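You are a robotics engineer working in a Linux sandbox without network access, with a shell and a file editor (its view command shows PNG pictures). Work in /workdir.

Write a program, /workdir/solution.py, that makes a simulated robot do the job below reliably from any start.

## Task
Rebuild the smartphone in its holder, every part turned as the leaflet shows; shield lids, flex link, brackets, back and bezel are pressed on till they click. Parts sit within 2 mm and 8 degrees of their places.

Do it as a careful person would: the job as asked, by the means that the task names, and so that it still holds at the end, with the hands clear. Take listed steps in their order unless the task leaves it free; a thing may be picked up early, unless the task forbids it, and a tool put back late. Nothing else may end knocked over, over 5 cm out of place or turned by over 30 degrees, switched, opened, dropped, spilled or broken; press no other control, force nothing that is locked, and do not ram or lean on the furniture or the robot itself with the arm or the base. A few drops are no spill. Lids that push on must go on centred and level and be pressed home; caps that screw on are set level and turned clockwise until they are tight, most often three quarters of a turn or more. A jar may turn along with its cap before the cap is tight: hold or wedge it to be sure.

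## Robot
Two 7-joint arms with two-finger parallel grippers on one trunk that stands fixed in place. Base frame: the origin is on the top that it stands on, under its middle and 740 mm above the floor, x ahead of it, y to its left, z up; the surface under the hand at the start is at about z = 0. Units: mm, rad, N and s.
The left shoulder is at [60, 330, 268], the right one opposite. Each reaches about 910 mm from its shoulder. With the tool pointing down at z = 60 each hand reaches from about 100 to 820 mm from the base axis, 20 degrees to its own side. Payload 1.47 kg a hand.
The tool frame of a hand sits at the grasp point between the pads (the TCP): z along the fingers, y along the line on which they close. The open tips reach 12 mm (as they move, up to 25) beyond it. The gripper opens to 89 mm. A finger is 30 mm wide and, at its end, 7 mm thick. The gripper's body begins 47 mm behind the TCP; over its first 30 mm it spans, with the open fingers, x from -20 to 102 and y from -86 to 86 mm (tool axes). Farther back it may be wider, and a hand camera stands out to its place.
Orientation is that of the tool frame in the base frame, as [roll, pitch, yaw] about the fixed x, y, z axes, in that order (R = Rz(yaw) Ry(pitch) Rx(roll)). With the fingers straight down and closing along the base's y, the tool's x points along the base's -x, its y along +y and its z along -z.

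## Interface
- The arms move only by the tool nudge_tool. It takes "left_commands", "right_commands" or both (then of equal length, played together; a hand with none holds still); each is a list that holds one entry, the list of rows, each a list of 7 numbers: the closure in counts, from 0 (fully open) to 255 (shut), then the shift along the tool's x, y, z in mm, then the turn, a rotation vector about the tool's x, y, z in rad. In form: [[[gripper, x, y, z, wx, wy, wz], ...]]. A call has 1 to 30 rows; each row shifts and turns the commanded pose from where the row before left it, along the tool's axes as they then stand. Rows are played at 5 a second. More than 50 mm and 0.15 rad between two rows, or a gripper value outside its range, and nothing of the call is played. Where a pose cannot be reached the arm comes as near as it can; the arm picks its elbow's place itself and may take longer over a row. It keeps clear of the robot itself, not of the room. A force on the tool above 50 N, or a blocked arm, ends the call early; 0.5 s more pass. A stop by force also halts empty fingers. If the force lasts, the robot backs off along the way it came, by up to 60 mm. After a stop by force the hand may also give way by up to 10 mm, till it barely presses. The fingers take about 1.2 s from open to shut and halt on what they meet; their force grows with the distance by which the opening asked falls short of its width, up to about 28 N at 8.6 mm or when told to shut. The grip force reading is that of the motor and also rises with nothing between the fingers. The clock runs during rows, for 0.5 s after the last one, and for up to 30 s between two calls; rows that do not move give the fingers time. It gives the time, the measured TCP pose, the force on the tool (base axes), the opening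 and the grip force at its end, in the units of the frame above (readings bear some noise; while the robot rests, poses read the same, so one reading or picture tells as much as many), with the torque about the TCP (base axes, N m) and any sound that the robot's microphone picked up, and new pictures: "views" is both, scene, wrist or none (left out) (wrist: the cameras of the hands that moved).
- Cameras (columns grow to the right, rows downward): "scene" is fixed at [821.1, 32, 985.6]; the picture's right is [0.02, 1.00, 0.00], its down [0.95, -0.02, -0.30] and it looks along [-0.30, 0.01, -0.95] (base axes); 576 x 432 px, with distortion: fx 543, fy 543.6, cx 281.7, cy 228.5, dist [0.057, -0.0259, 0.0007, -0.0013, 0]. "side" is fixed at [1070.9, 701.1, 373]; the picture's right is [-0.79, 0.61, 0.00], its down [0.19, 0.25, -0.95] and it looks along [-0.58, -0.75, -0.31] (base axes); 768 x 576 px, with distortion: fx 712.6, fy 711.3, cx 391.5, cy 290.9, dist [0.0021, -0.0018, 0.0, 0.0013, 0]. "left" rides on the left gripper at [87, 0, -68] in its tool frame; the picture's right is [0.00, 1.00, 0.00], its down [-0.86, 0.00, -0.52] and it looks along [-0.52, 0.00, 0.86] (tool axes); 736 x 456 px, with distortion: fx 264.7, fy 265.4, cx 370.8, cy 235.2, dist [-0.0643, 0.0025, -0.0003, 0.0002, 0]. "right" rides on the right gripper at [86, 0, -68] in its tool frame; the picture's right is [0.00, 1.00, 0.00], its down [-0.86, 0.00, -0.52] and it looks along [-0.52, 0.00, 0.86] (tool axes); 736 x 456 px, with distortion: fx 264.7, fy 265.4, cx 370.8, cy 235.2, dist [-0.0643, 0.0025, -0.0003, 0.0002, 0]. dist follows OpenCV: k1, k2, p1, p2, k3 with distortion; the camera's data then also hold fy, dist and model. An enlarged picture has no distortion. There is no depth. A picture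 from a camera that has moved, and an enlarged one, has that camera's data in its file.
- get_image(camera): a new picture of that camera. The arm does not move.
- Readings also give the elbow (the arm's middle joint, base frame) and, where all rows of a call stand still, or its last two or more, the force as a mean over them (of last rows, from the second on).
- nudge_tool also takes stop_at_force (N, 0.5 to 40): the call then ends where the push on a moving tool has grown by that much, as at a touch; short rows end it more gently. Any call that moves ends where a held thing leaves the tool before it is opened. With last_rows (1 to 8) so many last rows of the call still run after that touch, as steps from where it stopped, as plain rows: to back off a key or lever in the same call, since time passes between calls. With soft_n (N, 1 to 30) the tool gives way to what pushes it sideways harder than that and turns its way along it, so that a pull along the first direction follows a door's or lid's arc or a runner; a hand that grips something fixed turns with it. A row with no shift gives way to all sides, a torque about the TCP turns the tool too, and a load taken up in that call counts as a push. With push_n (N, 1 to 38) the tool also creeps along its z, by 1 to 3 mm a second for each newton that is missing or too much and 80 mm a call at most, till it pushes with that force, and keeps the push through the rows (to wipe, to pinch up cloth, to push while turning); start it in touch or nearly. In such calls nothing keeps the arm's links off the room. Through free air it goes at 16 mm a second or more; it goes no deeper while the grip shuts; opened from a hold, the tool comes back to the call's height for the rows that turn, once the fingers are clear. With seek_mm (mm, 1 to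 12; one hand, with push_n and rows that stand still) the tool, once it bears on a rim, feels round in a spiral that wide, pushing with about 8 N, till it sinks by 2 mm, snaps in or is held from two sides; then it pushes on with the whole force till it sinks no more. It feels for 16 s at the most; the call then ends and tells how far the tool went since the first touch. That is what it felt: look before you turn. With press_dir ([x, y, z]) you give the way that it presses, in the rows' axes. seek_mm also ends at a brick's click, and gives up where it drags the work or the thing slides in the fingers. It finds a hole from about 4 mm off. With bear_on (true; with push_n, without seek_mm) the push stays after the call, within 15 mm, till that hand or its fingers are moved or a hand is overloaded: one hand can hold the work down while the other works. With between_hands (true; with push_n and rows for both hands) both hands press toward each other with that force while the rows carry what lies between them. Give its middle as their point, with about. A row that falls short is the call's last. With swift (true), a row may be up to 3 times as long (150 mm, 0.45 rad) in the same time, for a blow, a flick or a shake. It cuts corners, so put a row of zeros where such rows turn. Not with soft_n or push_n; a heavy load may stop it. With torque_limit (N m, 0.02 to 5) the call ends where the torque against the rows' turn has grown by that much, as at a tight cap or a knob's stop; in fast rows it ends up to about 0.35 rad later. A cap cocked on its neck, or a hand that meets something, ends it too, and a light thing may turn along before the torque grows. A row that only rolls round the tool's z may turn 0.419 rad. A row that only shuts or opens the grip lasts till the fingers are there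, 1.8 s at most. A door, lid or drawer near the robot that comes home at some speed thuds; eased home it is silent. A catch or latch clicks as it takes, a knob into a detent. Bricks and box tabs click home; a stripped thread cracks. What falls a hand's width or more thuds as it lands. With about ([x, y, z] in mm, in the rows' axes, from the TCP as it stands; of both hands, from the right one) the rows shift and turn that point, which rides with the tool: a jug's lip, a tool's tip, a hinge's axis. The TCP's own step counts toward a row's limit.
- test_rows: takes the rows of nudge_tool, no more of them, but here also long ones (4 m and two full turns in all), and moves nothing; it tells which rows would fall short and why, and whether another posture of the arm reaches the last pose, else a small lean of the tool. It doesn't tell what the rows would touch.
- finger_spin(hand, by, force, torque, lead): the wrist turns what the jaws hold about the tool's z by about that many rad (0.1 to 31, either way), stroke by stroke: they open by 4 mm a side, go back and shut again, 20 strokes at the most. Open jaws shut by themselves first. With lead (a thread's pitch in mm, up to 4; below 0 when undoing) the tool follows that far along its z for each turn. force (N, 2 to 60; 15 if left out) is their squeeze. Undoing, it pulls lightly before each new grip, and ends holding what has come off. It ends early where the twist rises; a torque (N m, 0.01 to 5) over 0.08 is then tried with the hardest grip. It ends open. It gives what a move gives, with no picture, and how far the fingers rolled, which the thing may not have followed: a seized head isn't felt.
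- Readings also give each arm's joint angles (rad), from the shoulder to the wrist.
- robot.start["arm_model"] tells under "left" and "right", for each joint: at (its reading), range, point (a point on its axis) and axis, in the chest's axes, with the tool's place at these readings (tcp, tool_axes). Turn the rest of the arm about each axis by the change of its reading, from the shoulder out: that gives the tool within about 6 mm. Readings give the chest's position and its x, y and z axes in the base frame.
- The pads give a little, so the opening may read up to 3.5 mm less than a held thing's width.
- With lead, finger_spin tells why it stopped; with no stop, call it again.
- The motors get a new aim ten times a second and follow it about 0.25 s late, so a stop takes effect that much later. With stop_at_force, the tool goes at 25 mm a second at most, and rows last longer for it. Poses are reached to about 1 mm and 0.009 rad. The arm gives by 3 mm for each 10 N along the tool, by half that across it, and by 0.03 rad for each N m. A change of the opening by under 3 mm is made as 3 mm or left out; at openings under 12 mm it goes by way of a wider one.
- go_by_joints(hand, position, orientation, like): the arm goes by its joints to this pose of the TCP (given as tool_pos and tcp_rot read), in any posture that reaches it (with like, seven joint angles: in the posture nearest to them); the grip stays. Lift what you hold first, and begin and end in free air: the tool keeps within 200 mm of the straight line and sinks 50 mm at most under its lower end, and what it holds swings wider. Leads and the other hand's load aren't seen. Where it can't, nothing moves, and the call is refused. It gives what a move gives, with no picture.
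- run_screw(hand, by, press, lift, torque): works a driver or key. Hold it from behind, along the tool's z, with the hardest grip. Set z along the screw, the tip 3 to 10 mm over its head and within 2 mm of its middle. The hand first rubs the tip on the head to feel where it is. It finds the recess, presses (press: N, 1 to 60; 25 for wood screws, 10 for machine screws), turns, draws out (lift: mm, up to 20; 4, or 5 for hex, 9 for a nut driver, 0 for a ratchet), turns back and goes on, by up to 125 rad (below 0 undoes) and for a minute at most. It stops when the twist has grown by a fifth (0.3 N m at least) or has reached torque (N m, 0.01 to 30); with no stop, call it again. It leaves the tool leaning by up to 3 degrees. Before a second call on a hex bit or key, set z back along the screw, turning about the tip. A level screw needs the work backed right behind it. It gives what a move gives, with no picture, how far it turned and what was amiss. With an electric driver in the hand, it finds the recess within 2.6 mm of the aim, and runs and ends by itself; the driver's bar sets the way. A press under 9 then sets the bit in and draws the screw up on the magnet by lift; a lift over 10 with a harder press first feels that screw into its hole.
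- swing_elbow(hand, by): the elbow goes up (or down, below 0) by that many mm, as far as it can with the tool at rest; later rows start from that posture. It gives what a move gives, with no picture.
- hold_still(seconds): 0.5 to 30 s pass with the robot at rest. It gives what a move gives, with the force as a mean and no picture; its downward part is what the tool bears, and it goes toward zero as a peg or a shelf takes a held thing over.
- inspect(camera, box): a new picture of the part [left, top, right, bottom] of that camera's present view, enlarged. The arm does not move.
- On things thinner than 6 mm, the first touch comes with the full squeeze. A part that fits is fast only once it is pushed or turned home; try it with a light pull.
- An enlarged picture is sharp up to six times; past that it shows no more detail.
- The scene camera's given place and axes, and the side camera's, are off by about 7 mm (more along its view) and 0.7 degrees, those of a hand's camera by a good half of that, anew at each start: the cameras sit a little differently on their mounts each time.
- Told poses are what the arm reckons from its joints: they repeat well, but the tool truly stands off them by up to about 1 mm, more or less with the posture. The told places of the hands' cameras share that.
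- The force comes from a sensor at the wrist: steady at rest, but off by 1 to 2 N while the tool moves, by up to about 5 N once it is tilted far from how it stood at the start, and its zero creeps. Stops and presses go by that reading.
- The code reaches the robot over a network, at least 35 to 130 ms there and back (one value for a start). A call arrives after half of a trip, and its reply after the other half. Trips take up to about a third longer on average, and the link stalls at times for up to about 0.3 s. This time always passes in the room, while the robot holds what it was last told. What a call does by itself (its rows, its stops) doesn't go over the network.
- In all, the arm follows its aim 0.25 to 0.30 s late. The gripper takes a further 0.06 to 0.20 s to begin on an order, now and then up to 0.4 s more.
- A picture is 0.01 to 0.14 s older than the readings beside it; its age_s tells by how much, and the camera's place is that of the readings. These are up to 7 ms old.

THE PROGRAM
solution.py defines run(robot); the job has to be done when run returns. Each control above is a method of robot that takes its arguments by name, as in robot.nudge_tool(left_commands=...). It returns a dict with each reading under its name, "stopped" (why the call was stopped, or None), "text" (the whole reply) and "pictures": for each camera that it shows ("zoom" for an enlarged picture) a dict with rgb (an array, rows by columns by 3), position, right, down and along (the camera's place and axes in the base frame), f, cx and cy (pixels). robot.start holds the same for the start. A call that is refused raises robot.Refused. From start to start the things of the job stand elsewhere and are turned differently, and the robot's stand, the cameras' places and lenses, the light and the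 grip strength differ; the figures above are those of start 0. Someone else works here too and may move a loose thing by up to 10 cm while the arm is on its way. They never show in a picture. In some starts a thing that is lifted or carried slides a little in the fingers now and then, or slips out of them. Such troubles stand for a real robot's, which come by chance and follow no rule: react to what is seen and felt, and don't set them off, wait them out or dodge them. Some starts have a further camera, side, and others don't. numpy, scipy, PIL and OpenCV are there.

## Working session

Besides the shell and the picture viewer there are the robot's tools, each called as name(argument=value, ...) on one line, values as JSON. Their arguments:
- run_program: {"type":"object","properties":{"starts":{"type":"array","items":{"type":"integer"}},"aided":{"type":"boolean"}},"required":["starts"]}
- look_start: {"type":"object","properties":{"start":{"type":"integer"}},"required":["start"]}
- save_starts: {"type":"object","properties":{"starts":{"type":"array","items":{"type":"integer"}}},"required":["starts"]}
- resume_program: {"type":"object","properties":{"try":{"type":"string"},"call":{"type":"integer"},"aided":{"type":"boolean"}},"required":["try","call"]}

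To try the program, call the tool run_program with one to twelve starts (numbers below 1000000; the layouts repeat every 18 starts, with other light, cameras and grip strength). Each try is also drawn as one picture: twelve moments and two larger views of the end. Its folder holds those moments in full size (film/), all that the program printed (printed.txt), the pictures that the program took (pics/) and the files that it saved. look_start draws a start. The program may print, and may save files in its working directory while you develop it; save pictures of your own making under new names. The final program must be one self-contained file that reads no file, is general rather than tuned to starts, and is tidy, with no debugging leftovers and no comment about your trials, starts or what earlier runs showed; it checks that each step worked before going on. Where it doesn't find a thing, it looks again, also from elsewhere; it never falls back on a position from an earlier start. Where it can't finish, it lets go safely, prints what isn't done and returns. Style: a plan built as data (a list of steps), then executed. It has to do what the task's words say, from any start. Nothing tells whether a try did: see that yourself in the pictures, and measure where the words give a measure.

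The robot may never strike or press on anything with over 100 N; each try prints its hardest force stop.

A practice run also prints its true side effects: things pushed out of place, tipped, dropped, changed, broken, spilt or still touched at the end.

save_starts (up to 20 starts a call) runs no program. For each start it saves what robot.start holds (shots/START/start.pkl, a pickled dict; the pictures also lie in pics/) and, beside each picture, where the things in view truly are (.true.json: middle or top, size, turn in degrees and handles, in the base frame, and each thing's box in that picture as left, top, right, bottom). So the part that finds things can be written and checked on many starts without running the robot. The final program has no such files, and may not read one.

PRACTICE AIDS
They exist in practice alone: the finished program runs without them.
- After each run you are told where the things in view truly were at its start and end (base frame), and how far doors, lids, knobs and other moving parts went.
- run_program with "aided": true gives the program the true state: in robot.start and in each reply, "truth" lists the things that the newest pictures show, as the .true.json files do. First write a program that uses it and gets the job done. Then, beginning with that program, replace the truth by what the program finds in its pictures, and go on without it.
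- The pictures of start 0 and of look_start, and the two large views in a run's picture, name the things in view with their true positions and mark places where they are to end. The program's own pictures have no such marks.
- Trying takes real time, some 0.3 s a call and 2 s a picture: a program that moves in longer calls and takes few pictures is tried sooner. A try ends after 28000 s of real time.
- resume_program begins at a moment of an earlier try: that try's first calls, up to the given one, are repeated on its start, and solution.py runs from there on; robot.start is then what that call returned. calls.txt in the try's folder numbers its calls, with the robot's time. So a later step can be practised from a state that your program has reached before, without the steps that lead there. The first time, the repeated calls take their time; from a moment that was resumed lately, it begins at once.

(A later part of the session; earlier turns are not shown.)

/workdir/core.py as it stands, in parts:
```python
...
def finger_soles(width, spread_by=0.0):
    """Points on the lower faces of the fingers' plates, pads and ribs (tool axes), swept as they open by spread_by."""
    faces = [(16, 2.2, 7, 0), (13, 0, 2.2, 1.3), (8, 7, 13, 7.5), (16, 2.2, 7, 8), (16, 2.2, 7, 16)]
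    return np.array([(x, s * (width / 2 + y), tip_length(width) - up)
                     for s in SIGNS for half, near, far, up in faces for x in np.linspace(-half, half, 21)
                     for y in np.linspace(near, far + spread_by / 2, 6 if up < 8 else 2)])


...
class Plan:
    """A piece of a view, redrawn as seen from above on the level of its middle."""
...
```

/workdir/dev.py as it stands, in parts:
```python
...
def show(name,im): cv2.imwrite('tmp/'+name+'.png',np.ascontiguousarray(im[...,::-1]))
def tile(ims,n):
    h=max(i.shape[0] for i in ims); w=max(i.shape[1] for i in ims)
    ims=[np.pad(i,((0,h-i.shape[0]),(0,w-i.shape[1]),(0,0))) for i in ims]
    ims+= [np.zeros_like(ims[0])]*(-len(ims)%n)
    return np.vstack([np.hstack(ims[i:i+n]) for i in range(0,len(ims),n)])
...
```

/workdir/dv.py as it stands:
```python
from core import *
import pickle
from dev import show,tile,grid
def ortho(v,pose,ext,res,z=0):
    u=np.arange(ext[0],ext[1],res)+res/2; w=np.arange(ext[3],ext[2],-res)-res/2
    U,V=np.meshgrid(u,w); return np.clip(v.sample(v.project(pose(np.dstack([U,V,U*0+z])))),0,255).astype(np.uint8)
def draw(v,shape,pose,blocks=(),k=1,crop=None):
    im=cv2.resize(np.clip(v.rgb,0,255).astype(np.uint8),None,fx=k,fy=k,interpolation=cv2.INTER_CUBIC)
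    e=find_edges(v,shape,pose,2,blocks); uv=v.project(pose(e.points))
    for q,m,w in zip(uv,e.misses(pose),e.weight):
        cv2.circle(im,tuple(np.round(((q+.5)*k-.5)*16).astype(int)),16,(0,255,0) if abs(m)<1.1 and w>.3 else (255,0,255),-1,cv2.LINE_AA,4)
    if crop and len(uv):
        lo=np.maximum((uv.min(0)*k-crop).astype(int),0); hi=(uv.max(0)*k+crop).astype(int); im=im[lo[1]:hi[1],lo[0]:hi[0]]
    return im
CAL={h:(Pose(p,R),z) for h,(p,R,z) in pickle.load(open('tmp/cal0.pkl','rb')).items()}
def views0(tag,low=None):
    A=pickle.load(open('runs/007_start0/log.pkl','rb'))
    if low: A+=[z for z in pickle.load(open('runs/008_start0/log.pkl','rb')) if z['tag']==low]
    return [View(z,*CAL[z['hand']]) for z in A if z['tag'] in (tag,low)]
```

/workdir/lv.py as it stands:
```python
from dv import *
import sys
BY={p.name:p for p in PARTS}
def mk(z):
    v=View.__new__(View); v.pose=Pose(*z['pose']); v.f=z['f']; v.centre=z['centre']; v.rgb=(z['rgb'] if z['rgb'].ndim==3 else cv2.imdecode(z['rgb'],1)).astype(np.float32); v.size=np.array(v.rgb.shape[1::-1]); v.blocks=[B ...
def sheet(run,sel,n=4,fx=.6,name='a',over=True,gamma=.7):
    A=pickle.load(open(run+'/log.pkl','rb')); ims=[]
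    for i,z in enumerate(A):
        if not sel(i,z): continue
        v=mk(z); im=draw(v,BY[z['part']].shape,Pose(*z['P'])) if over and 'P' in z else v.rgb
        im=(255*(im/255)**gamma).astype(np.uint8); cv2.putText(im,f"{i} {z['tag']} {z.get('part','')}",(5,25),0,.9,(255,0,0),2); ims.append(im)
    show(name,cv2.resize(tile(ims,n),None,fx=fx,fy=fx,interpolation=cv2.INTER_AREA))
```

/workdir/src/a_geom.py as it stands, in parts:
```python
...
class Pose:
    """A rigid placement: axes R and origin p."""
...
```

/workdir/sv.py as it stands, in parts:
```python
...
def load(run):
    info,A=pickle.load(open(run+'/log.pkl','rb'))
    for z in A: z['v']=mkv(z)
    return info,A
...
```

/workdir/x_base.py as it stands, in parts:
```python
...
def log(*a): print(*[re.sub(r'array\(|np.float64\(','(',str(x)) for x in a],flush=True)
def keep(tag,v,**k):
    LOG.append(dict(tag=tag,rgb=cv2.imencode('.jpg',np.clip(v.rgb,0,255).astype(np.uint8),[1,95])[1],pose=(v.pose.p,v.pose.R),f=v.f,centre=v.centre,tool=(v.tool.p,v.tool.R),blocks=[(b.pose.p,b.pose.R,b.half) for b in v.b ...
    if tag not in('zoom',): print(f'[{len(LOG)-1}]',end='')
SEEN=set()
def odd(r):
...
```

```bash
cd /workdir && ls runs/028_start18 runs/028_start18/film | head -40; grep -n "==\|SETBACK\|after" runs/028_start18/printed.txt | cut -c1-170 | head -120
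```

```text
runs/028_start18:
calls.txt
film
film.png
log.pkl
pics
printed.txt
solution.py

runs/028_start18/film:
00_0s.png
01_70s.png
02_129s.png
03_264s.png
04_509s.png
05_773s.png
06_952s.png
07_1301s.png
08_1775s.png
09_2301s.png
10_2551s.png
11_2938s.png
33:== earpiece 188.1
47:[44]  after [ 0.29 -0.01  0.06] [1.1 0.3 0. ] 0.99 0.75
50:[45]  after [ 0.36  0.21 -0.03] [ 2.2 -0.9  0.1] 1.0 0.8
51:== front camera 254.6
67:[54]  after [-0.21  0.11  0.13] [-0.2  2.9 -1.2] 0.86 0.85
70:[55]  after [-0.04  0.34  0.1 ] [ 1.9 -0.8 -0.5] 0.92 0.82
71:== wide camera 317.1
75:SETBACK it is no longer there
76:== wide camera 329.5
102:[86]  after [-0.12  0.02  0.04] [-1.3 -2.7 -0.2] 0.85 0.89
105:[87]  after [ 0.01 -0.    0.08] [-0.8 -2.7  0.2] 0.85 0.89
106:== main camera 460.1
125:[97]  after [ 0.12  0.36 -0.2 ] [ 0.3 -3.3 -0.1] 0.91 0.8
128:[98]  after [-0.32  0.23 -0.14] [4.6 0.1 0.2] 0.93 0.73
129:== charging board 537.0
138:== charging board 572.4
152:[111]  after [-0.06  0.01  0.04] [0.6 0.2 0.1] 1.0 0.83
155:[112]  after [-0.22 -0.2   0.09] [0.8 0.4 0.1] 1.0 0.81
156:== headphone jack 620.3
170:[121]  after [-0.08 -0.02  0.16] [ 0.4 -1.7  0.4] 0.98 0.99
173:[122]  after [ 0.06 -0.38 -0.08] [0.8 2.5 0. ] 0.99 0.98
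174:== ringer 671.5
183:== ringer 706.2
207:[135]  after [-0.4   0.07  0.15] [-0.6 -1.2 -0.1] 0.95 0.94
210:[136]  after [-0.31 -0.24  0.25] [1.  0.2 0.3] 0.98 0.94
211:== antenna 803.4
225:[145]  after [-0.09  0.07  0.08] [-1.3 -1.6 -0.3] 0.96 0.97
228:[146]  after [-0.12  0.14  0.16] [0.6 1.  0.2] 0.96 0.98
229:== vibration unit 859.2
235:SETBACK the fingers met something
236:== vibration unit 885.0
242:SETBACK the fingers met something
243:== vibration unit 906.4
249:SETBACK the fingers met something
250:== vibration unit 929.1
260:== vibration unit 964.8
274:[175]  after [-0.18  0.23  0.02] [ 1.9  0.1 -0. ] 0.91 0.45
277:[176]  after [0.25 0.39 0.05] [ 2.  -0.  -0.1] 0.91 0.79
278:== fingerprint sensor 1021.3
292:[185]  after [ 0.36  0.03 -0.04] [ 0.4 -1.2  0.8] 0.98 0.92
295:[186]  after [-0.43  0.01  0.02] [-0.3 -0.6  0.3] 0.99 0.89
296:== main board 1078.9
312:[195]  after [ 0.05 -0.41  0.42] [ 0.1  0.  -0.4] 0.96 0.86
315:[196]  after [-0.03 -0.24  0.38] [ 0.2  0.1 -0.2] 0.98 0.87
316:SETBACK it did not go home
317:== main board 1143.0
320:[199]  after [-0.12 -0.03  0.01] [0.3 0.7 0.2] 0.93 0.83
323:[200]  after [-0.31  0.08  0.46] [0.3 0.2 0.1] 0.96 0.85
324:== battery 1162.7
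344:[209]  after [ 0.47 -0.17  0.36] [ 0.7 -1.1  0.3] 0.94 0.86
347:[210]  after [ 0.06 -0.38  0.37] [ 0.7 -0.3  0.2] 0.95 0.86
348:== small shield lid 1238.9
362:[219]  after [-0.63 -0.16  0.26] [0.4 1.6 0.1] 0.95 0.91
368:[220]  after [-0.27  0.16  0.22] [ 0.8  1.3 -0.3] 0.98 0.92
369:== large shield lid 1295.4
388:[230]  after [-0.59 -0.06  0.3 ] [ 0.4  8.6 -0. ] 0.76 0.4
395:[231]  after [-0.68  0.02  0.14] [0.3 1.2 0.1] 1.0 0.67
396:== flex link 1386.5
410:[240]  after [ 0.11 -0.17  0.5 ] [1.4 0.1 0.7] 0.77 0.73
425:[241]  after [-0.14 -0.4   0.17] [ 0.5 -0.2  0.4] 0.74 0.71
426:== black bracket 1479.1
444:[250]  after [0.06 0.17 0.03] [ 1.2 -0.1  1.1] 0.57 0.89
450:[251]  after [-0.09 -0.99  0.44] [-0.6  0.1  0.9] 0.77 0.88
451:== silver bracket 1555.8
465:[260]  after [-0.6   0.85  0.26] [-1.7  0.3  0.3] 0.78 0.69
471:[261]  after [0.05 0.12 0.22] [0.  0.3 0. ] 0.98 0.82
472:== back 1617.9
488:[270]  after [0.62 1.07 0.92] [ 1.8 -2.2  0.4] 0.73 0.9
496:[271]  after [2.03 1.17 1.01] [ 0.4 -2.5  0.5] 0.76 0.9
497:SETBACK it is not at its seat
498:== back 1687.7
508:== back 1724.2
517:SETBACK it slid in the fingers
520:== back 1758.0
538:[291]  after [0.71 1.34 0.95] [ 1.4 -2.3  0.3] 0.73 0.89
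546:[292]  after [2.13 1.06 1.  ] [ 0.3 -2.5  0.4] 0.74 0.9
547:SETBACK it is not at its seat
548:== back 1837.5
557:== back 1871.2
567:== back 1911.1
595:[310]  after [0.64 0.75 0.94] [ 1.9 -2.2  0.3] 0.74 0.9
603:[311]  after [1.29 0.77 1.54] [ 0.3 -2.2  0.1] 0.8 0.9
604:SETBACK it did not go home
605:== back 1999.0
614:== back 2030.0
624:== back 2072.1
634:== back 2110.7
644:== back 2148.8
664:[339]  after [0.6  0.98 0.94] [ 1.8 -2.1  0.1] 0.74 0.89
672:[340]  after [1.98 1.18 1.07] [-0.  -2.5  0.4] 0.75 0.9
673:SETBACK it is not at its seat
674:== back 2231.8
683:== back 2263.3
693:STEP SETBACK it is not at its seat
694:== back 2300.5
704:SETBACK it slid in the fingers
707:== back 2336.0
721:[365]  after [0.51 0.83 1.08] [ 1.6 -2.   0.3] 0.75 0.9
729:[366]  after [1.84 0.59 0.96] [ 0.4 -2.5 -0.2] 0.75 0.9
730:SETBACK it did not go home
731:== back 2403.3
740:== back 2435.4
750:== back 2473.9
760:== back 2515.5
770:== back 2557.6
788:[394]  after [0.1  0.04 2.02] [ 0.5 -1.9  0.1] 0.93 0.92
796:[395]  after [1.54 0.88 0.82] [ 0.6 -2.6  0. ] 0.61 0.9
797:SETBACK it did not go home
798:== back 2642.1
807:== back 2673.2
817:== back 2713.4
833:[413]  after [0.44 0.72 1.22] [ 1.3 -1.8  0.4] 0.74 0.9
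841:[414]  after [1.24 0.6  1.63] [-0.  -2.2 -0.5] 0.81 0.9
842:SETBACK it did not go home
843:== back 2779.1
853:== back 2817.3
863:== back 2857.7
872:SETBACK it slid in the fingers
875:== back 2891.9
885:STEP SETBACK it slid in the fingers
```

```bash
cd /workdir && cat > t1.py <<'E'
from lv import *
A=pickle.load(open('runs/028_start18/log.pkl','rb'))
ims=[]
for i,z in enumerate(A):
    if z['tag'] in('after','seat') and 184<=i<=262:
        v=mk(z); F=Pose(*z['F'])
        im=ortho(v,F,(5,40,-15,25),0.14,2.8)
        im=(255*(im/255)**.7).astype(np.uint8)
        cv2.putText(im,f"{i} {z['tag']} {z['part'][:10]}",(3,15),0,.5,(255,0,0),1); ims.append(im)
show('a',tile(ims,7))
E
python t1.py
```

```text
(no output)
```

View /workdir/tmp/a.png

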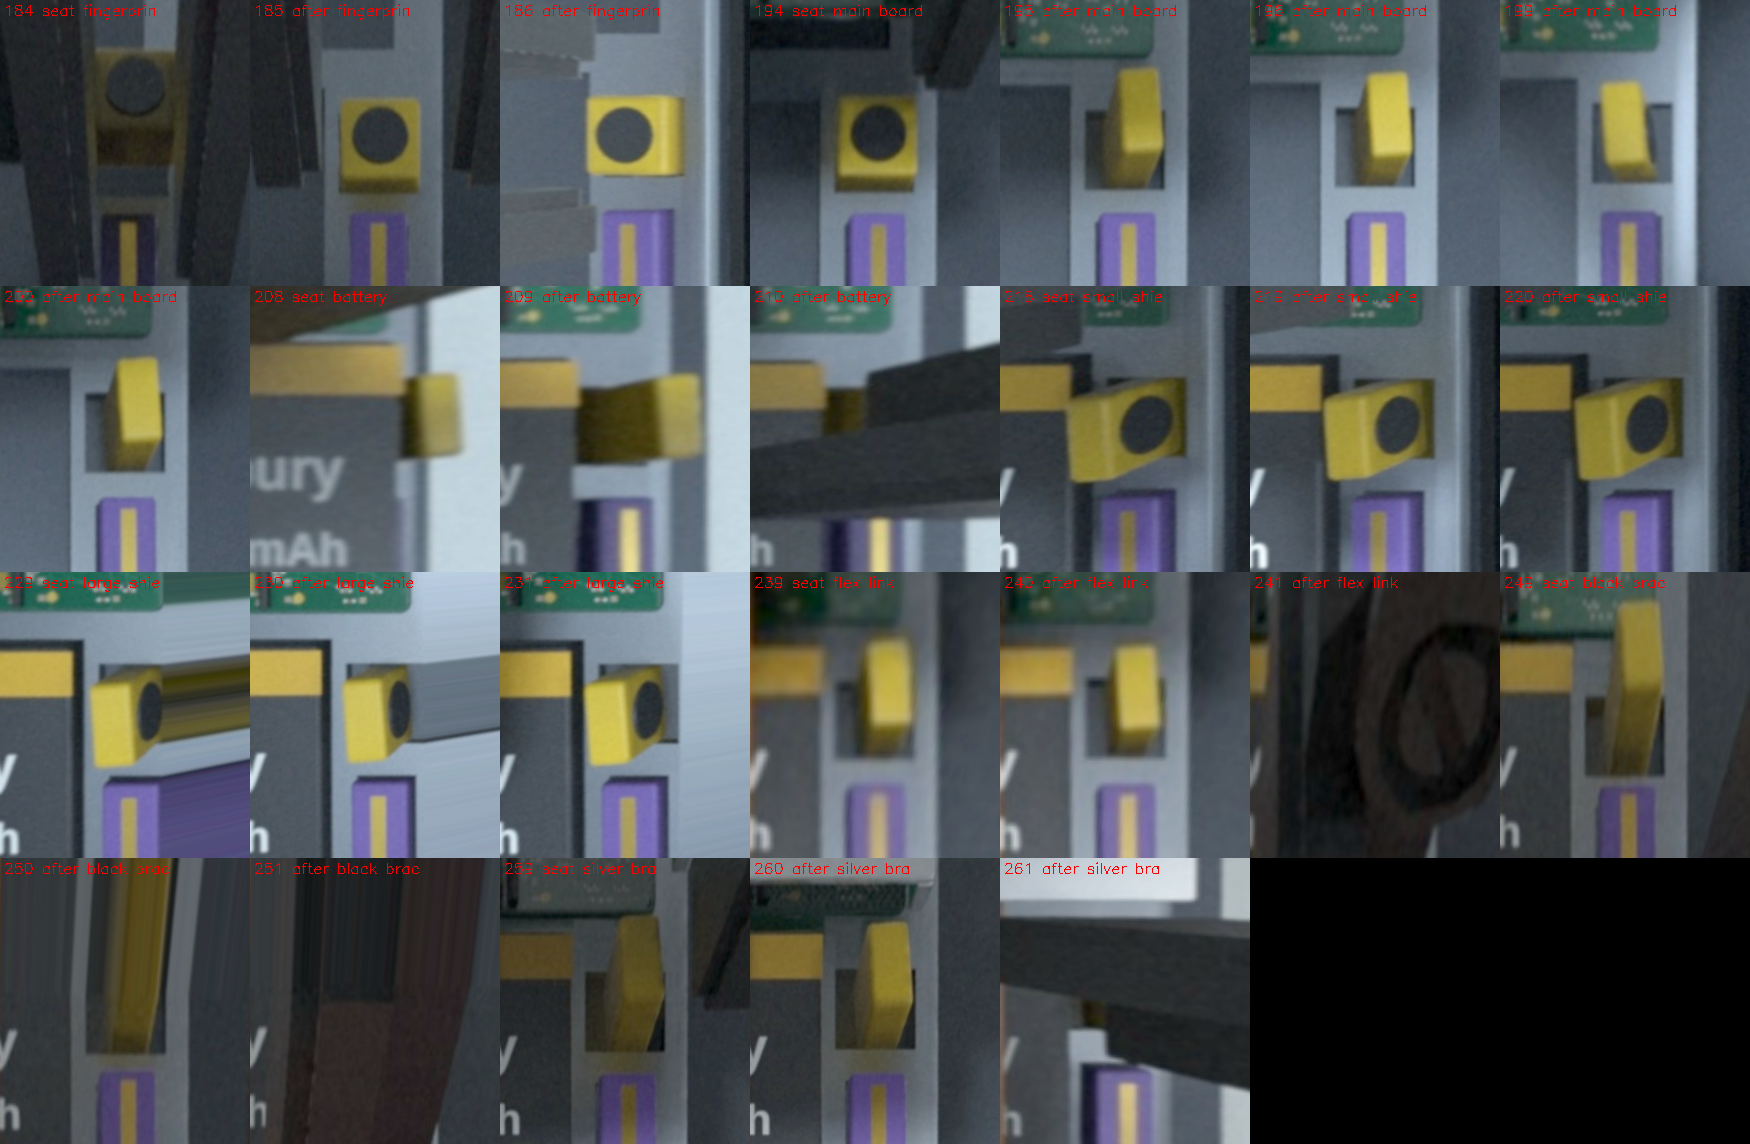

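```bash
cd /workdir && sed -n 278,347p runs/028_start18/printed.txt | cut -c1-220
```

```text
== fingerprint sensor 1021.3
[177][178]  close fingerprint sensor [ 584.87 -274.4     5.78] [('fingerpri', ([ 584.07, -274.2 ,    8.06]), 0, (0.9))]
 choose right cost 2.41 1.13 w 11 tool [10.5  -0.   26.35] [180.  -0.   0.] seat True lift 0.7 pitch 0.0
[179][180]  refit [ 0.38 -0.15 -0.  ] 0.94
  touch True -0.7 above wanted -1.4 [-0.9  0.4  2. ]
  depth error -0.4
[181]  refit [-0.77 -0.27  0.  ] 0.9
  shut 11.1 17.9 [-0.3  0.6 -0.5] [ 0.  -0.1  0. ]
[182]  held [-0.15  0.22 -0.  ] [-0.06 -1.04 -0.1 ] 0.79 11.1
[183]  held [ 0.06 -0.02  0.  ] [-0.21 -0.29  0.18] 0.83 11.1
   frame [ 0.19 -0.74  0.15] 0.13 0.89
[184]  steered [-0.35 -0.06  3.54] [ 0.8 -0.1 -0.1]
     down [-0.38 -0.11  0.35] 0.39 2.2
   frame [-0.24 -0.12  0.18] 0.05 0.85
[185]  after [ 0.36  0.03 -0.04] [ 0.4 -1.2  0.8] 0.98 0.92
     press 4 -0.14 [-1.7 -0.1  3.8] False 
   frame [0.55 0.08 0.04] 0.01 0.71
[186]  after [-0.43  0.01  0.02] [-0.3 -0.6  0.3] 0.99 0.89
== main board 1078.9
[187][188]  close main board [ 530.22 -119.9    16.81] [('main boar', ([ 530.21, -120.31,   16.79]), 0, (0.79))]
 choose right cost 3.8 2.04 w 54 tool [-0.   -9.   22.31] [ 127.3 -127.3   -0. ] seat True lift 1.8 pitch 0.0
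[189][190]  refit [-0.06  0.1   0.  ] 0.96
  touch True -0.36 above wanted -10.19 [-1.6  0.4  2.1]
  depth error -0.43
[191]  refit [-0.77 -0.06  0.  ] 0.83
  shut 54.0 18.3 [-0.9  0.5 -0.4] [-0.1  0.   0. ]
[192]  held [-0.12  0.3  -0.  ] [ 0.26 -0.16 -0.51] 0.89 54.0
[193]  held [ 0.11 -0.13 -0.01] [-0.06 -0.44 -0.08] 0.86 54.0
   frame [-0.55  0.24  0.1 ] 0.01 0.77
[194]  steered [-0.22 -0.1   3.95] [ 0.9 -0.5  0.2]
     down [-0.16 -0.2   1.95] 0.32 2.4
  steered [ 0.05 -0.15  3.77] [ 1.  -1.1  0. ]
     down [ 0.27 -0.27  2.17] 0.31 2.9
   frame [ 0.25 -0.2   0.13] -0.04 0.75
[195]  after [ 0.05 -0.41  0.42] [ 0.1  0.  -0.4] 0.96 0.86
     press 4 -1.22 [-2.3 -1.2  5.6] False 
   frame [-0.22  0.15  0.1 ] -0.04 0.84
[196]  after [-0.03 -0.24  0.38] [ 0.2  0.1 -0.2] 0.98 0.87
SETBACK it did not go home
== main board 1143.0
[197][198]  close main board [541.77   6.42  31.48] [('main boar', ([542.21,   6.54,  32.01]), 0, (0.83))]
   frame [ 0.11 -0.02  0.1 ] -0.07 0.86
[199]  after [-0.12 -0.03  0.01] [0.3 0.7 0.2] 0.93 0.83
     press 4 -1.38 [-0.6  0.7  5. ] False 
   frame [0.14 0.1  0.12] 0.03 0.84
[200]  after [-0.31  0.08  0.46] [0.3 0.2 0.1] 0.96 0.85
== battery 1162.7
[201][202]  close battery [ 565.84 -220.05   16.04] [('battery', ([ 565.03, -220.36,   16.36]), 0, (0.81))]
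 choose right cost 5.61 4.74 w 60 tool [-9.    0.   22.27] [  0. 180.   0.] seat True lift 4.5 pitch 0.0
[203][204]  refit [0.07 0.6  0.  ] 0.96
  touch True -0.1 above wanted -11.71 [ 0.6 -1.4  2.4]
  depth error 0.31
[205]  refit [-0.37  0.22  0.  ] 0.9
  shut 59.9 17.8 [-0.7  0.5 -0.2] [0.  0.  0.1]
[206]  held [ 0.3   0.22 -0.01] [ 0.14  0.   -0.18] 0.97 59.9
[207]  held [ 0.31 -0.08  0.  ] [-0.05 -0.84  0.15] 0.89 59.9
   frame [-0.    0.    0.12] 0.05 0.69
[208]  steered [-0.24 -0.36  5.59] [ 0.   0.6 -0.1]
     down [-0.05 -0.52  4.39] 0.57 2.5
  steered [0.57 0.56 6.6 ] [ 0.7 -0.1 -0.1]
     down [0.73 0.21 4.96] 0.81 2.0
  steered [-0.03 -0.02  5.65] [ 0.3 -0.5 -0.1]
     down [ 0.25 -0.41  4.45] 0.45 2.5
  steered [0.02 0.09 5.69] [ 0.7 -0.1 -0.1]
     down [ 0.29 -0.31  4.69] 0.36 2.3
   frame [-0.35 -0.04  0.11] -0.09 0.73
[209]  after [ 0.47 -0.17  0.36] [ 0.7 -1.1  0.3] 0.94 0.86
     press 4 -0.1 [-2.2 -0.1  4.2] False 
   frame [0.07 0.1  0.15] 0.12 0.72
[210]  after [ 0.06 -0.38  0.37] [ 0.7 -0.3  0.2] 0.95 0.86
```

```bash
cd /workdir && cat > t1.py <<'E'
from lv import *
sheet('runs/028_start18',lambda i,z:i in(191,192,193,194,195,196),n=3,fx=.8,over=False)
E
python t1.py
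```

```text
(no output)
```

View /workdir/tmp/a.png

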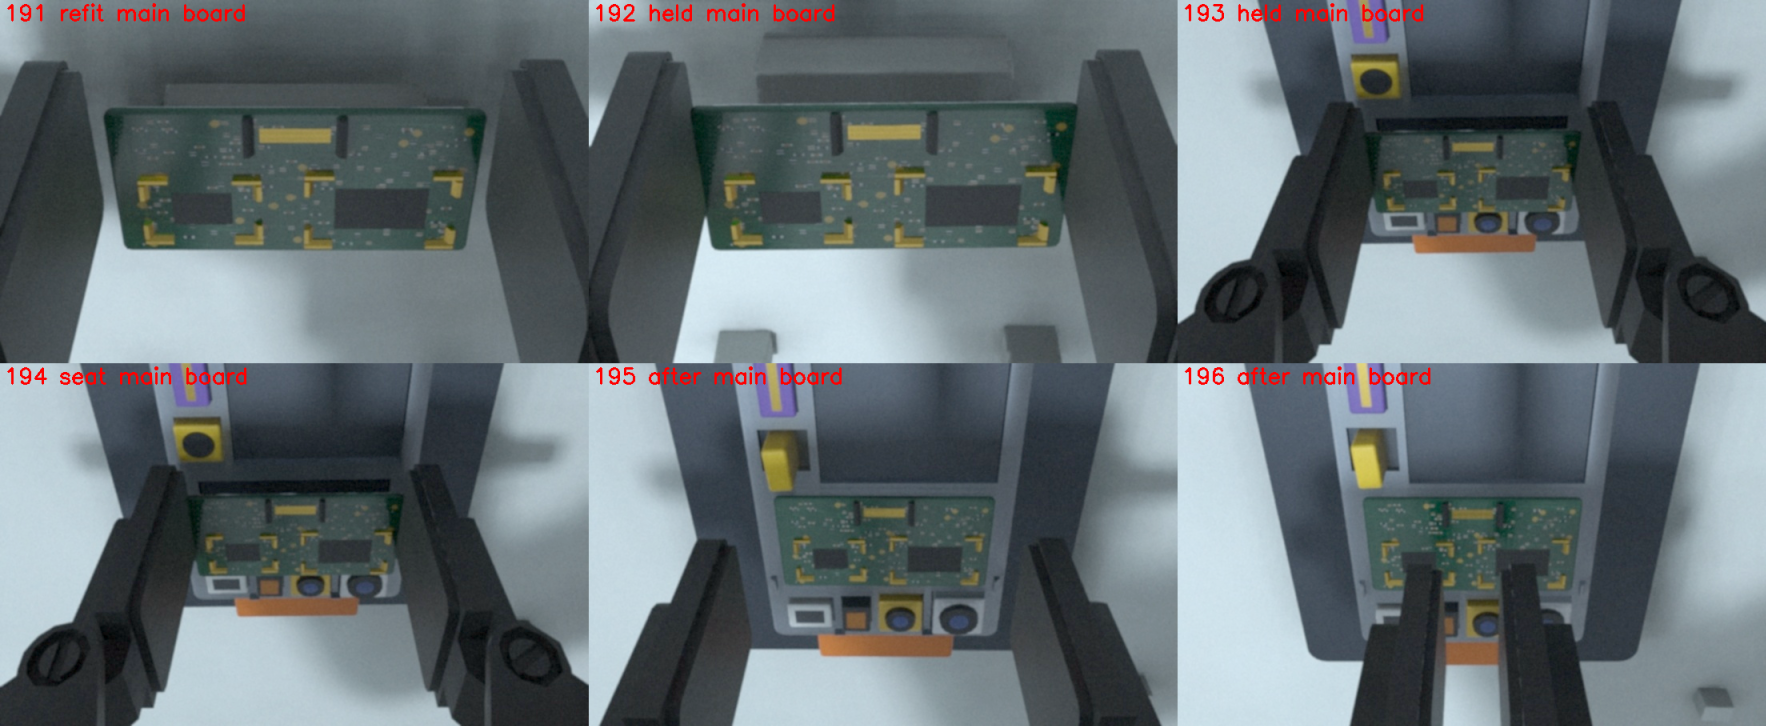

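```bash
cd /workdir && cat > t1.py <<'E'
from lv import *
A=pickle.load(open('runs/028_start18/log.pkl','rb'))
ims=[]
for i,z in enumerate(A):
    if z['tag']=='clutter' and i<265:
        v=mk(z); P=Pose(*z['P']); part=BY[z['part']]
        pl=Plan(v,P(part.shape.middle),part.shape.radius+30,.5)
        ch=np.unpackbits(z['chart'])[:np.prod(z['n'])].reshape(z['n'])
        im=np.clip(pl.image**2-10,0,255).astype(np.uint8)
        b=im.copy(); b[ch>0]=(b[ch>0]*.6+np.array([100,0,0])).astype(np.uint8)
        so=Pose(*z['G'])(finger_soles(z['w'],5)); c=np.round((so-pl.middle)[:,:2]/.5+pl.count).astype(int)
        for q in c: cv2.circle(b,tuple(q),0,(0,0,255))
        t=cv2.resize(np.hstack([im,b]),(440,220),interpolation=cv2.INTER_AREA); cv2.putText(t,f"{i} {z['part'][:10]}",(3,15),0,.5,(255,0,0),1); ims.append(t)
show('a',tile(ims,4))
E
python t1.py
```

```text
(no output)
```

View /workdir/tmp/a.png

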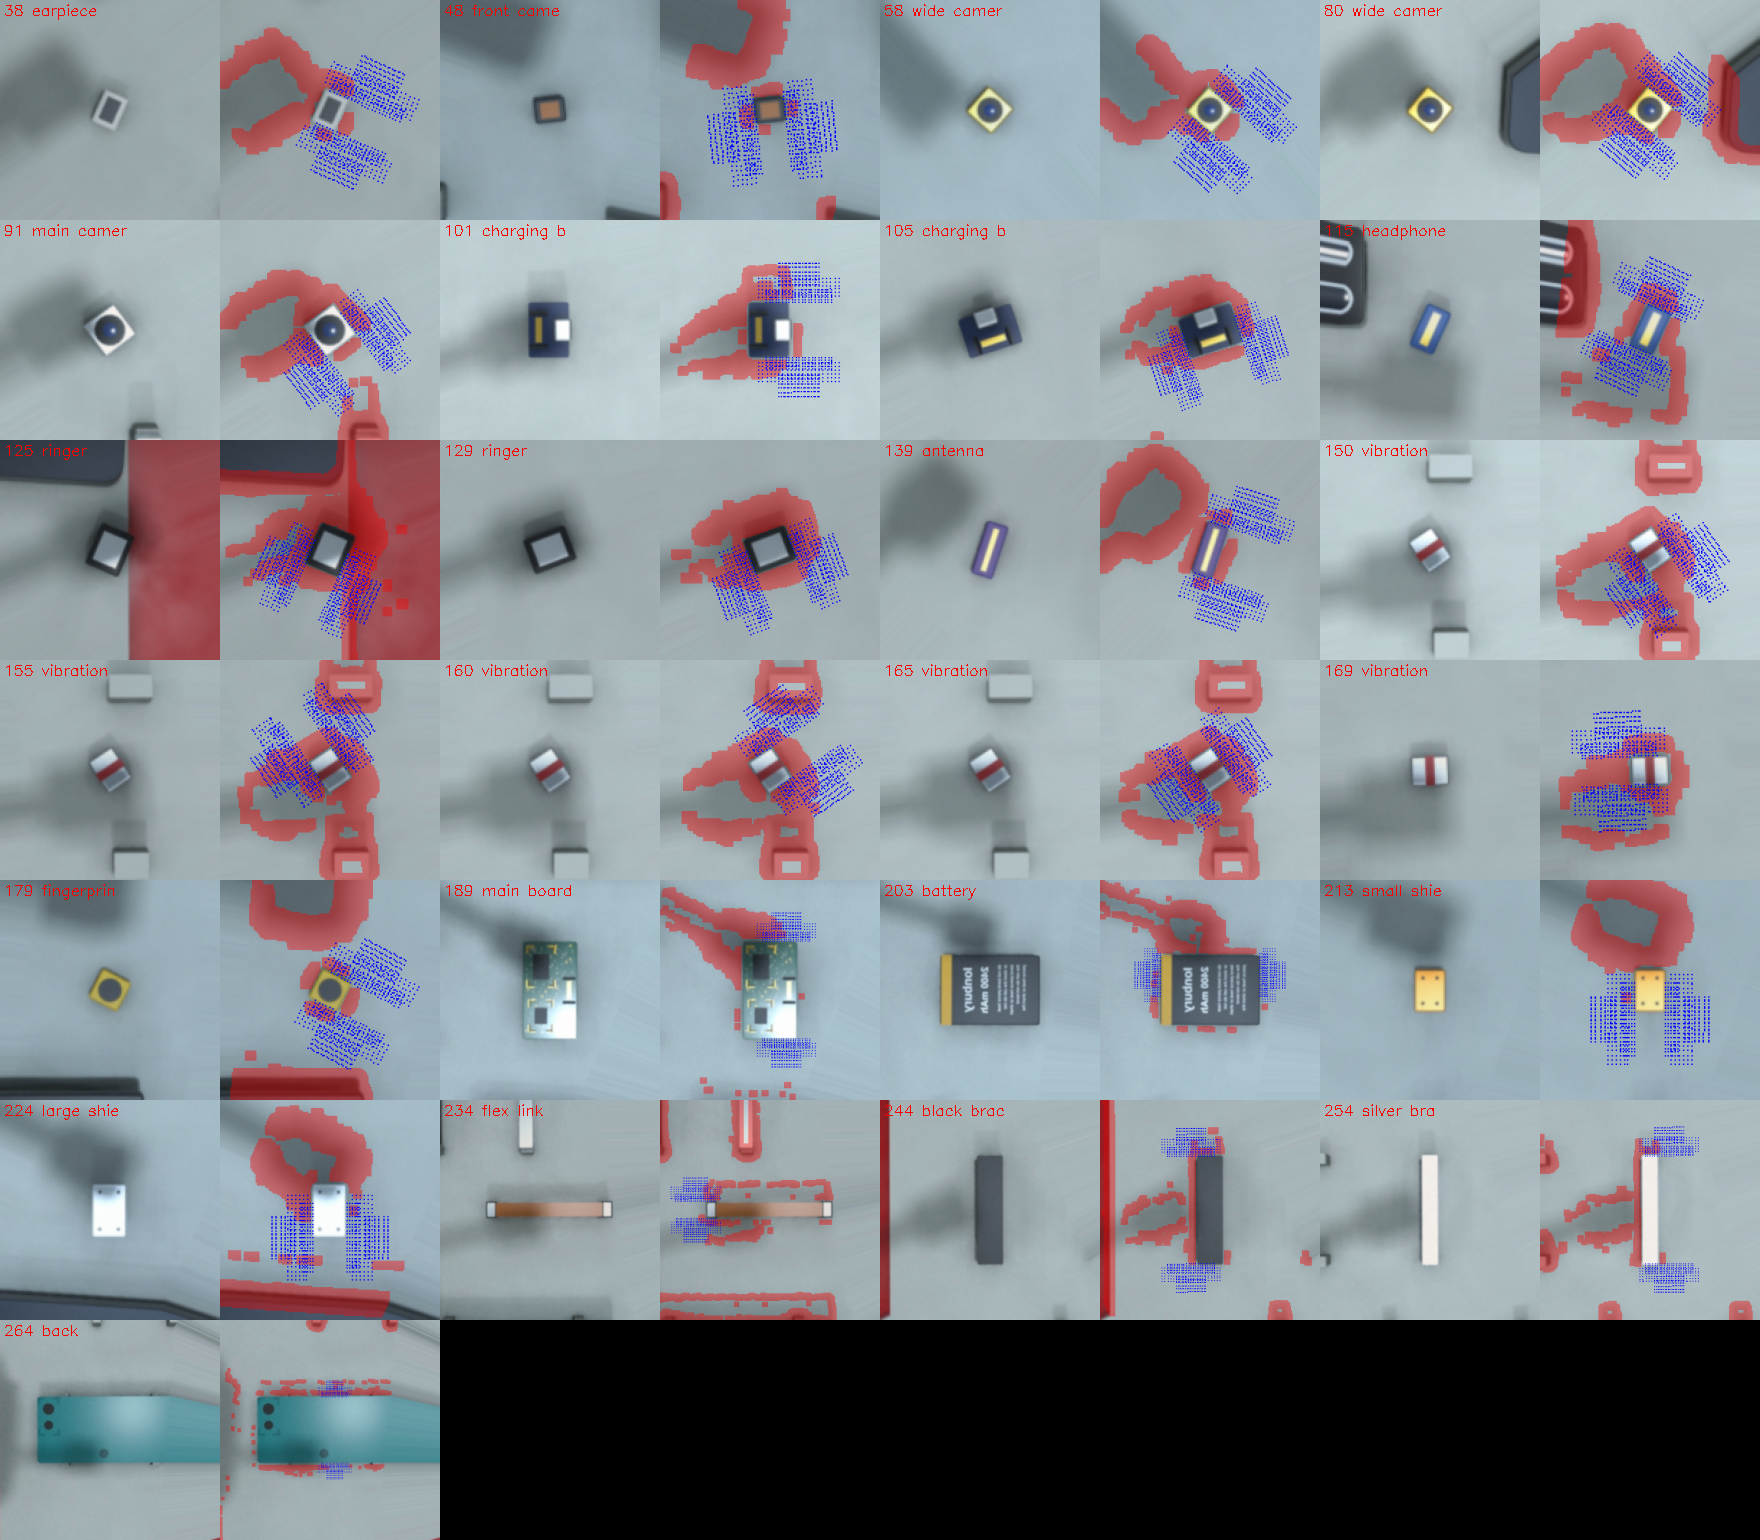

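```bash
cd /workdir && sed -n 348,497p runs/028_start18/printed.txt | grep -v "frame \|close\|refit\|depth err" | cut -c1-150; ls runs | tail -22 | tr '\n' ' '; grep -n -A28 "== flex" runs/022_start0/printed.txt | cut -c1-150
```

```text
== small shield lid 1238.9
 choose right cost 2.79 2.53 w 11 tool [-10.5    0.    24.75] [  0. 180.   0.] seat True lift 2.2 pitch 0.0
  touch True -0.47 above wanted -8.81 [-1.5  0.8  2.5]
  shut 11.1 16.0 [-0.9  0.7 -0.1] [ 0.   0.  -0.1]
[216]  held [-0.18  0.24 -0.  ] [-0.16 -0.69 -0.21] 1.0 11.1
[217]  held [ 0.07 -0.03  0.  ] [ 0.02 -0.54 -0.  ] 1.0 11.1
[218]  steered [-0.13  0.02  3.79] [ 0.8 -0.5 -0. ]
     down [-0.24  0.02  1.09] 0.24 2.0
[219]  after [-0.63 -0.16  0.26] [0.4 1.6 0.1] 0.95 0.91
     press 4 1.24 [-1.6  0.1  4. ] False 
     press 10 0.84 [-3.6 -0.8 10.1] False 
      TEXT 1291.8 heard: snap
     press 16 -0.36 [-6.3 -3.1 15.9] True 
[220]  after [-0.27  0.16  0.22] [ 0.8  1.3 -0.3] 0.98 0.92
== large shield lid 1295.4
 choose right cost 4.48 2.73 w 13 tool [10.5   0.   24.81] [  0. 180.   0.] seat True lift 2.4 pitch 0.0
  touch True -0.36 above wanted -8.85 [-1.6  0.8  3. ]
  shut 12.9 15.9 [-0.7  1.2  0.2] [ 0.   0.  -0.1]
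[227]  held [-0.03  0.16 -0.  ] [ 0.04 -0.5  -0.05] 1.0 12.9
[228]  held [ 0.02 -0.   -0.  ] [ 0.05 -0.73 -0.1 ] 1.0 12.9
[229]  steered [0.71 0.61 3.84] [1.3 0.5 0.1]
     down [0.3  0.64 1.65] 0.66 2.3
  steered [0.19 0.32 3.64] [ 0.1 -0.6  0.3]
     down [-0.13  0.59  1.35] 0.65 2.2
  steered [-0.15 -0.17  3.79] [-0.8 -0.3 -0.2]
     down [-0.14  0.08  1.29] 0.16 2.2
[230]  after [-0.59 -0.06  0.3 ] [ 0.4  8.6 -0. ] 0.76 0.4
     press 4 1.06 [-0.8  1.1  4.2] False 
     press 10 0.76 [-3.6 -0.5 10.7] False 
     press 16 0.96 [-6.1 -2.1 15.8] False 
      TEXT 1382.9 heard: snap
     press 22 -0.54 [-8.9 -4.2 21.8] True 
[231]  after [-0.68  0.02  0.14] [0.3 1.2 0.1] 1.0 0.67
== flex link 1386.5
 choose left cost 5.78 3.63 w 11 tool [ -0.   -48.75  24.55] [127.3 127.3   0. ] seat True lift 3.3 pitch 0.0
  touch True -1.17 above wanted -8.84 [-1.9 -0.2  2.7]
  shut 11.1 16.4 [-0.7 -0.3 -0.3] [ 0.   0.  -0.1]
[237]  held [-0.03  0.12  0.  ] [ 0.01 -0.06 -0.08] 0.9 11.1
[238]  held [ 0.2  -0.04 -0.  ] [0.02 0.66 0.04] 0.87 11.1
[239]  steered [-0.11 -0.07  4.53] [-0.5  0.1 -0.2]
     down [ 0.04 -0.08  3.33] 0.19 2.0
[240]  after [ 0.11 -0.17  0.5 ] [1.4 0.1 0.7] 0.77 0.73
     press 4 0.05 [-2.   0.2  4.1] False 
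     press 10 -0.05 [-4.   1.3 10.2] False 
     press 16 -0.15 [-6.9  3.2 15.5] False 
     press 22 -0.05 [-9.7  5.1 20.9] False 
     press 30 -0.15 [-14.4   8.1  29.7] False 
     press 38 -0.25 [-18.8  11.   38.1] False 
     press 4 0.45 [-1.9  0.   3.9] False 
     press 10 0.25 [-4.9  1.8  9.7] False 
     press 16 0.05 [-6.8  2.4 15.3] False 
     press 22 -0.05 [-10.1   5.3  21.9] False 
     press 30 -0.25 [-13.2   7.   30.9] False 
     press 38 -0.45 [-16.8   9.4  36.8] False 
      TEXT 1476.9 heard: snap
[241]  after [-0.14 -0.4   0.17] [ 0.5 -0.2  0.4] 0.74 0.71
== black bracket 1479.1
 choose left cost 2.44 1.13 w 59.4 tool [ 0.   10.5  22.79] [ 127.3 -127.3   -0. ] seat True lift 0.0 pitch 0.0
  touch True -0.19 above wanted -11.99 [-1.7 -0.4  2.5]
  shut 59.6 18.8 [-0.7 -0.4  0. ] [0.  0.  0.1]
[247]  held [0.09 0.2  0.01] [ 0.11  0.93 -0.11] 0.97 59.6
[248]  held [0.1  0.12 0.  ] [ 0.02  0.19 -0.  ] 0.57 59.6
[249]  steered [-0.57 -0.17  3.63] [-0.4  0.5  0. ]
     down [-0.48 -0.64  1.76] 0.72 1.7
  steered [-0.05  0.14  4.02] [-0.4 -0.1  0. ]
     down [-0.11 -0.71  1.84] 0.72 1.7
  steered [-0.05 -0.18  3.54] [0.7 0.9 0.1]
     down [-0.16 -0.19  2.21] 0.22 2.6
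[250]  after [0.06 0.17 0.03] [ 1.2 -0.1  1.1] 0.57 0.89
     press 4 1.06 [-1.8  0.4  3.7] False 
     press 10 0.76 [-3.   1.5  9.1] False 
      TEXT 1552.2 heard: snap
     press 16 -0.34 [-9.4  4.  16. ] True 
[251]  after [-0.09 -0.99  0.44] [-0.6  0.1  0.9] 0.77 0.88
== silver bracket 1555.8
 choose left cost 1.93 1.13 w 59.4 tool [ -0.   -10.5   22.79] [ 127.3 -127.3   -0. ] seat True lift 0.0 pitch 0.0
  touch True 0.19 above wanted -11.92 [-1.9  0.   2.5]
  shut 59.6 16.1 [-0.8 -0.3 -0.2] [ 0.   0.  -0.1]
[257]  held [0.44 0.16 0.  ] [-0.2   1.88  0.05] 0.84 59.6
[258]  held [-0. -0.  0.] [ 0.06  1.2  -0.23] 0.78 59.6
[259]  steered [-0.06 -0.05  3.84] [ 0.2 -0.9  0.1]
     down [-0.06 -0.06  1.64] 0.09 2.3
[260]  after [-0.6   0.85  0.26] [-1.7  0.3  0.3] 0.78 0.69
     press 4 1.0 [-1.9  0.4  4.2] False 
     press 10 0.7 [-5.3  2.6 11.3] False 
      TEXT 1614.3 heard: snap
     press 16 -0.5 [-7.7  4.2 15.2] True 
[261]  after [0.05 0.12 0.22] [0.  0.3 0. ] 0.98 0.82
== back 1617.9
 choose left cost 4.4 0.86 w 64 tool [-0.   -4.5  21.59] [ 127.3 -127.3   -0. ] seat True lift 0.0 pitch 0.0
  touch True -0.21 above wanted -12.15 [-1.2  0.4  2.2]
  shut 64.0 18.5 [-1.1 -0.5  0.7] [0.  0.  0.1]
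[267]  held [-0.05  0.16  0.  ] [ 0.04 -0.05 -0.11] 0.96 64.0
[268]  held [ 0.13 -0.15 -0.01] [-0.17  0.34  0.04] 0.94 64.0
[269]  steered [-0.06  0.35  3.77] [-0.  -0.8  0.2]
     down [-0.24  0.11  2.68] 0.43 2.3
  steered [-0.12  0.07  3.48] [-0.  -1.5  0.2]
     down [0.02 0.07 2.28] 0.22 2.1
[270]  after [0.62 1.07 0.92] [ 1.8 -2.2  0.4] 0.73 0.9
     press 4 2.07 [-0.4 -0.6  3.3] False 
     press 10 1.57 [-3.7  1.2  9.9] False 
     press 16 1.27 [-6.8  3.  16.3] False 
     press 22 1.07 [-10.    5.   21.9] False 
     press 30 0.88 [-13.9   7.3  30.2] False 
     press 38 0.78 [-16.1   9.5  37.7] False 
[271]  after [2.03 1.17 1.01] [ 0.4 -2.5  0.5] 0.76 0.9
SETBACK it is not at its seat
018_start0 019_start0 020_start0 021_start0 021_start2 021_start4 022_start0 023_start0 023_start16 024_start2 025_start12 026_start1 026_start11 026_start12 026_start13 026_start3 026_start5 026_start7 026_start8 026_start9 027_start0 028_start18 319:== flex link left w 11 tool [  0.   -30.75  25.15] [ 127.28 -127.28   -0.  ] lift 1.8
320- rest [480.75 260.13  13.07] [-0.02 -0.03 89.95] 0.82
321- touch [-8.59  0.41] [-1.4  0.4  3.1]
322- open [0.45 0.08 0.  ] 0.89 depth 2.2
323- shut 10.4 0.7 [-1.8 -1.5  2. ] [-0.4 -0.6  0.6]
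324-SETBACK the fingers lost it
325:== flex link left w 11 tool [  0.   -30.75  25.15] [ 127.28 -127.28   -0.  ] lift 1.8
326- rest [480.83 260.31  13.5 ] [ 0.   -0.03 90.31] 0.94
327- touch [-8.72  0.28] [-1.5  0.1  3.1]
328- open [ 0.26 -0.16  0.  ] 0.92 depth 3.0
329- shut 11.2 17.6 [-0.3 -0.1  0.6] [ 0.  -0.1 -0.1]
330- held [-0.55  0.45 -0.01] [-0.56 -0.26 -0.63] 0.87 11.2 18.0
331- over: slip [-0.02  0.01 -0.  ] 0.9
332-   frame [0.91 0.42 0.03] 0.74
333-  steered 4 [ 0.02 -0.16  3.2 ] [ 0.24  0.47 -0.15]
334-     [-0.16  0.15  2.4 ] 0.9 
335-     [-0.16  0.2   2.46] 2.2 
336-   frame [-0.13 -0.01  0.03] 0.79
337- after [-0.45  1.    0.7 ] [ 0.67 -0.41  0.55] 0.88
338-    press 0.77 4.1 False 
339-    press 0.57 9.3 False 
340-    press 0.37 14.7 False 
341-    press 0.17 20.8 False 
342-    press -0.23 27.9 False 
343-    press -0.33 37.2 False 
344-    press 0.01 -26.5 False 
345-    press 0.01 -22.8 False 
346-    press -0.19 -15.6 False 
347-    press -0.29 -9.9 False 
348-    press -0.29 -2.5 False 
349-    press -0.29 7.1 False 
350-   frame [ 0.64 -0.37  0.19] 0.76
351- after [-0.14  0.15  0.16] [ 0.5   0.85 -0.75] 0.89
352-== black bracket left w 59.4 tool [ 0.    1.5  22.89] [ 127.28 -127.28   -0.  ] lift 0.0
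353- rest [401.11 189.54  12.91] [-0.42 -0.4  90.02] 0.78
```

```bash
cd /workdir && cat > t1.py <<'E'
from lv import *
from sv import load
A=pickle.load(open('runs/028_start18/log.pkl','rb'))
items=[(mk(A[i]),Pose(*A[i]['P']).p+3*Z) for i in (38,91,101,125,150,179)]
for s in (1,3,5,7,8,9,11,12,13):
    info,L=pickle.load(open(f'runs/026_start{s}/log.pkl','rb'))
    zs=sorted([z for z in L if z['tag']=='zoom'],key=lambda z:-len(z['spots']))
    z=zs[0]; items.append((mk(z),np.r_[np.mean(z['spots'],0)[:2],9]))
ims=[]
for v,p in items:
    pl=Plan(v,p,40,.5)
    im=np.clip(pl.image**2-10,0,255).astype(np.uint8)
    g=pl.image.mean(2)
    d=cv2.GaussianBlur(g,(0,0),.8)-cv2.GaussianBlur(g,(0,0),2)
    m=np.clip(np.abs(d)/.3*255,0,255).astype(np.uint8)
    b=np.dstack([m,m,m]); b[np.abs(d)>.16]=(255,0,0)
    ims.append(cv2.resize(np.hstack([im,b]),None,fx=1.5,fy=1.5))
show('a',tile(ims,3))
E
python t1.py
```

```text
(no output)
```

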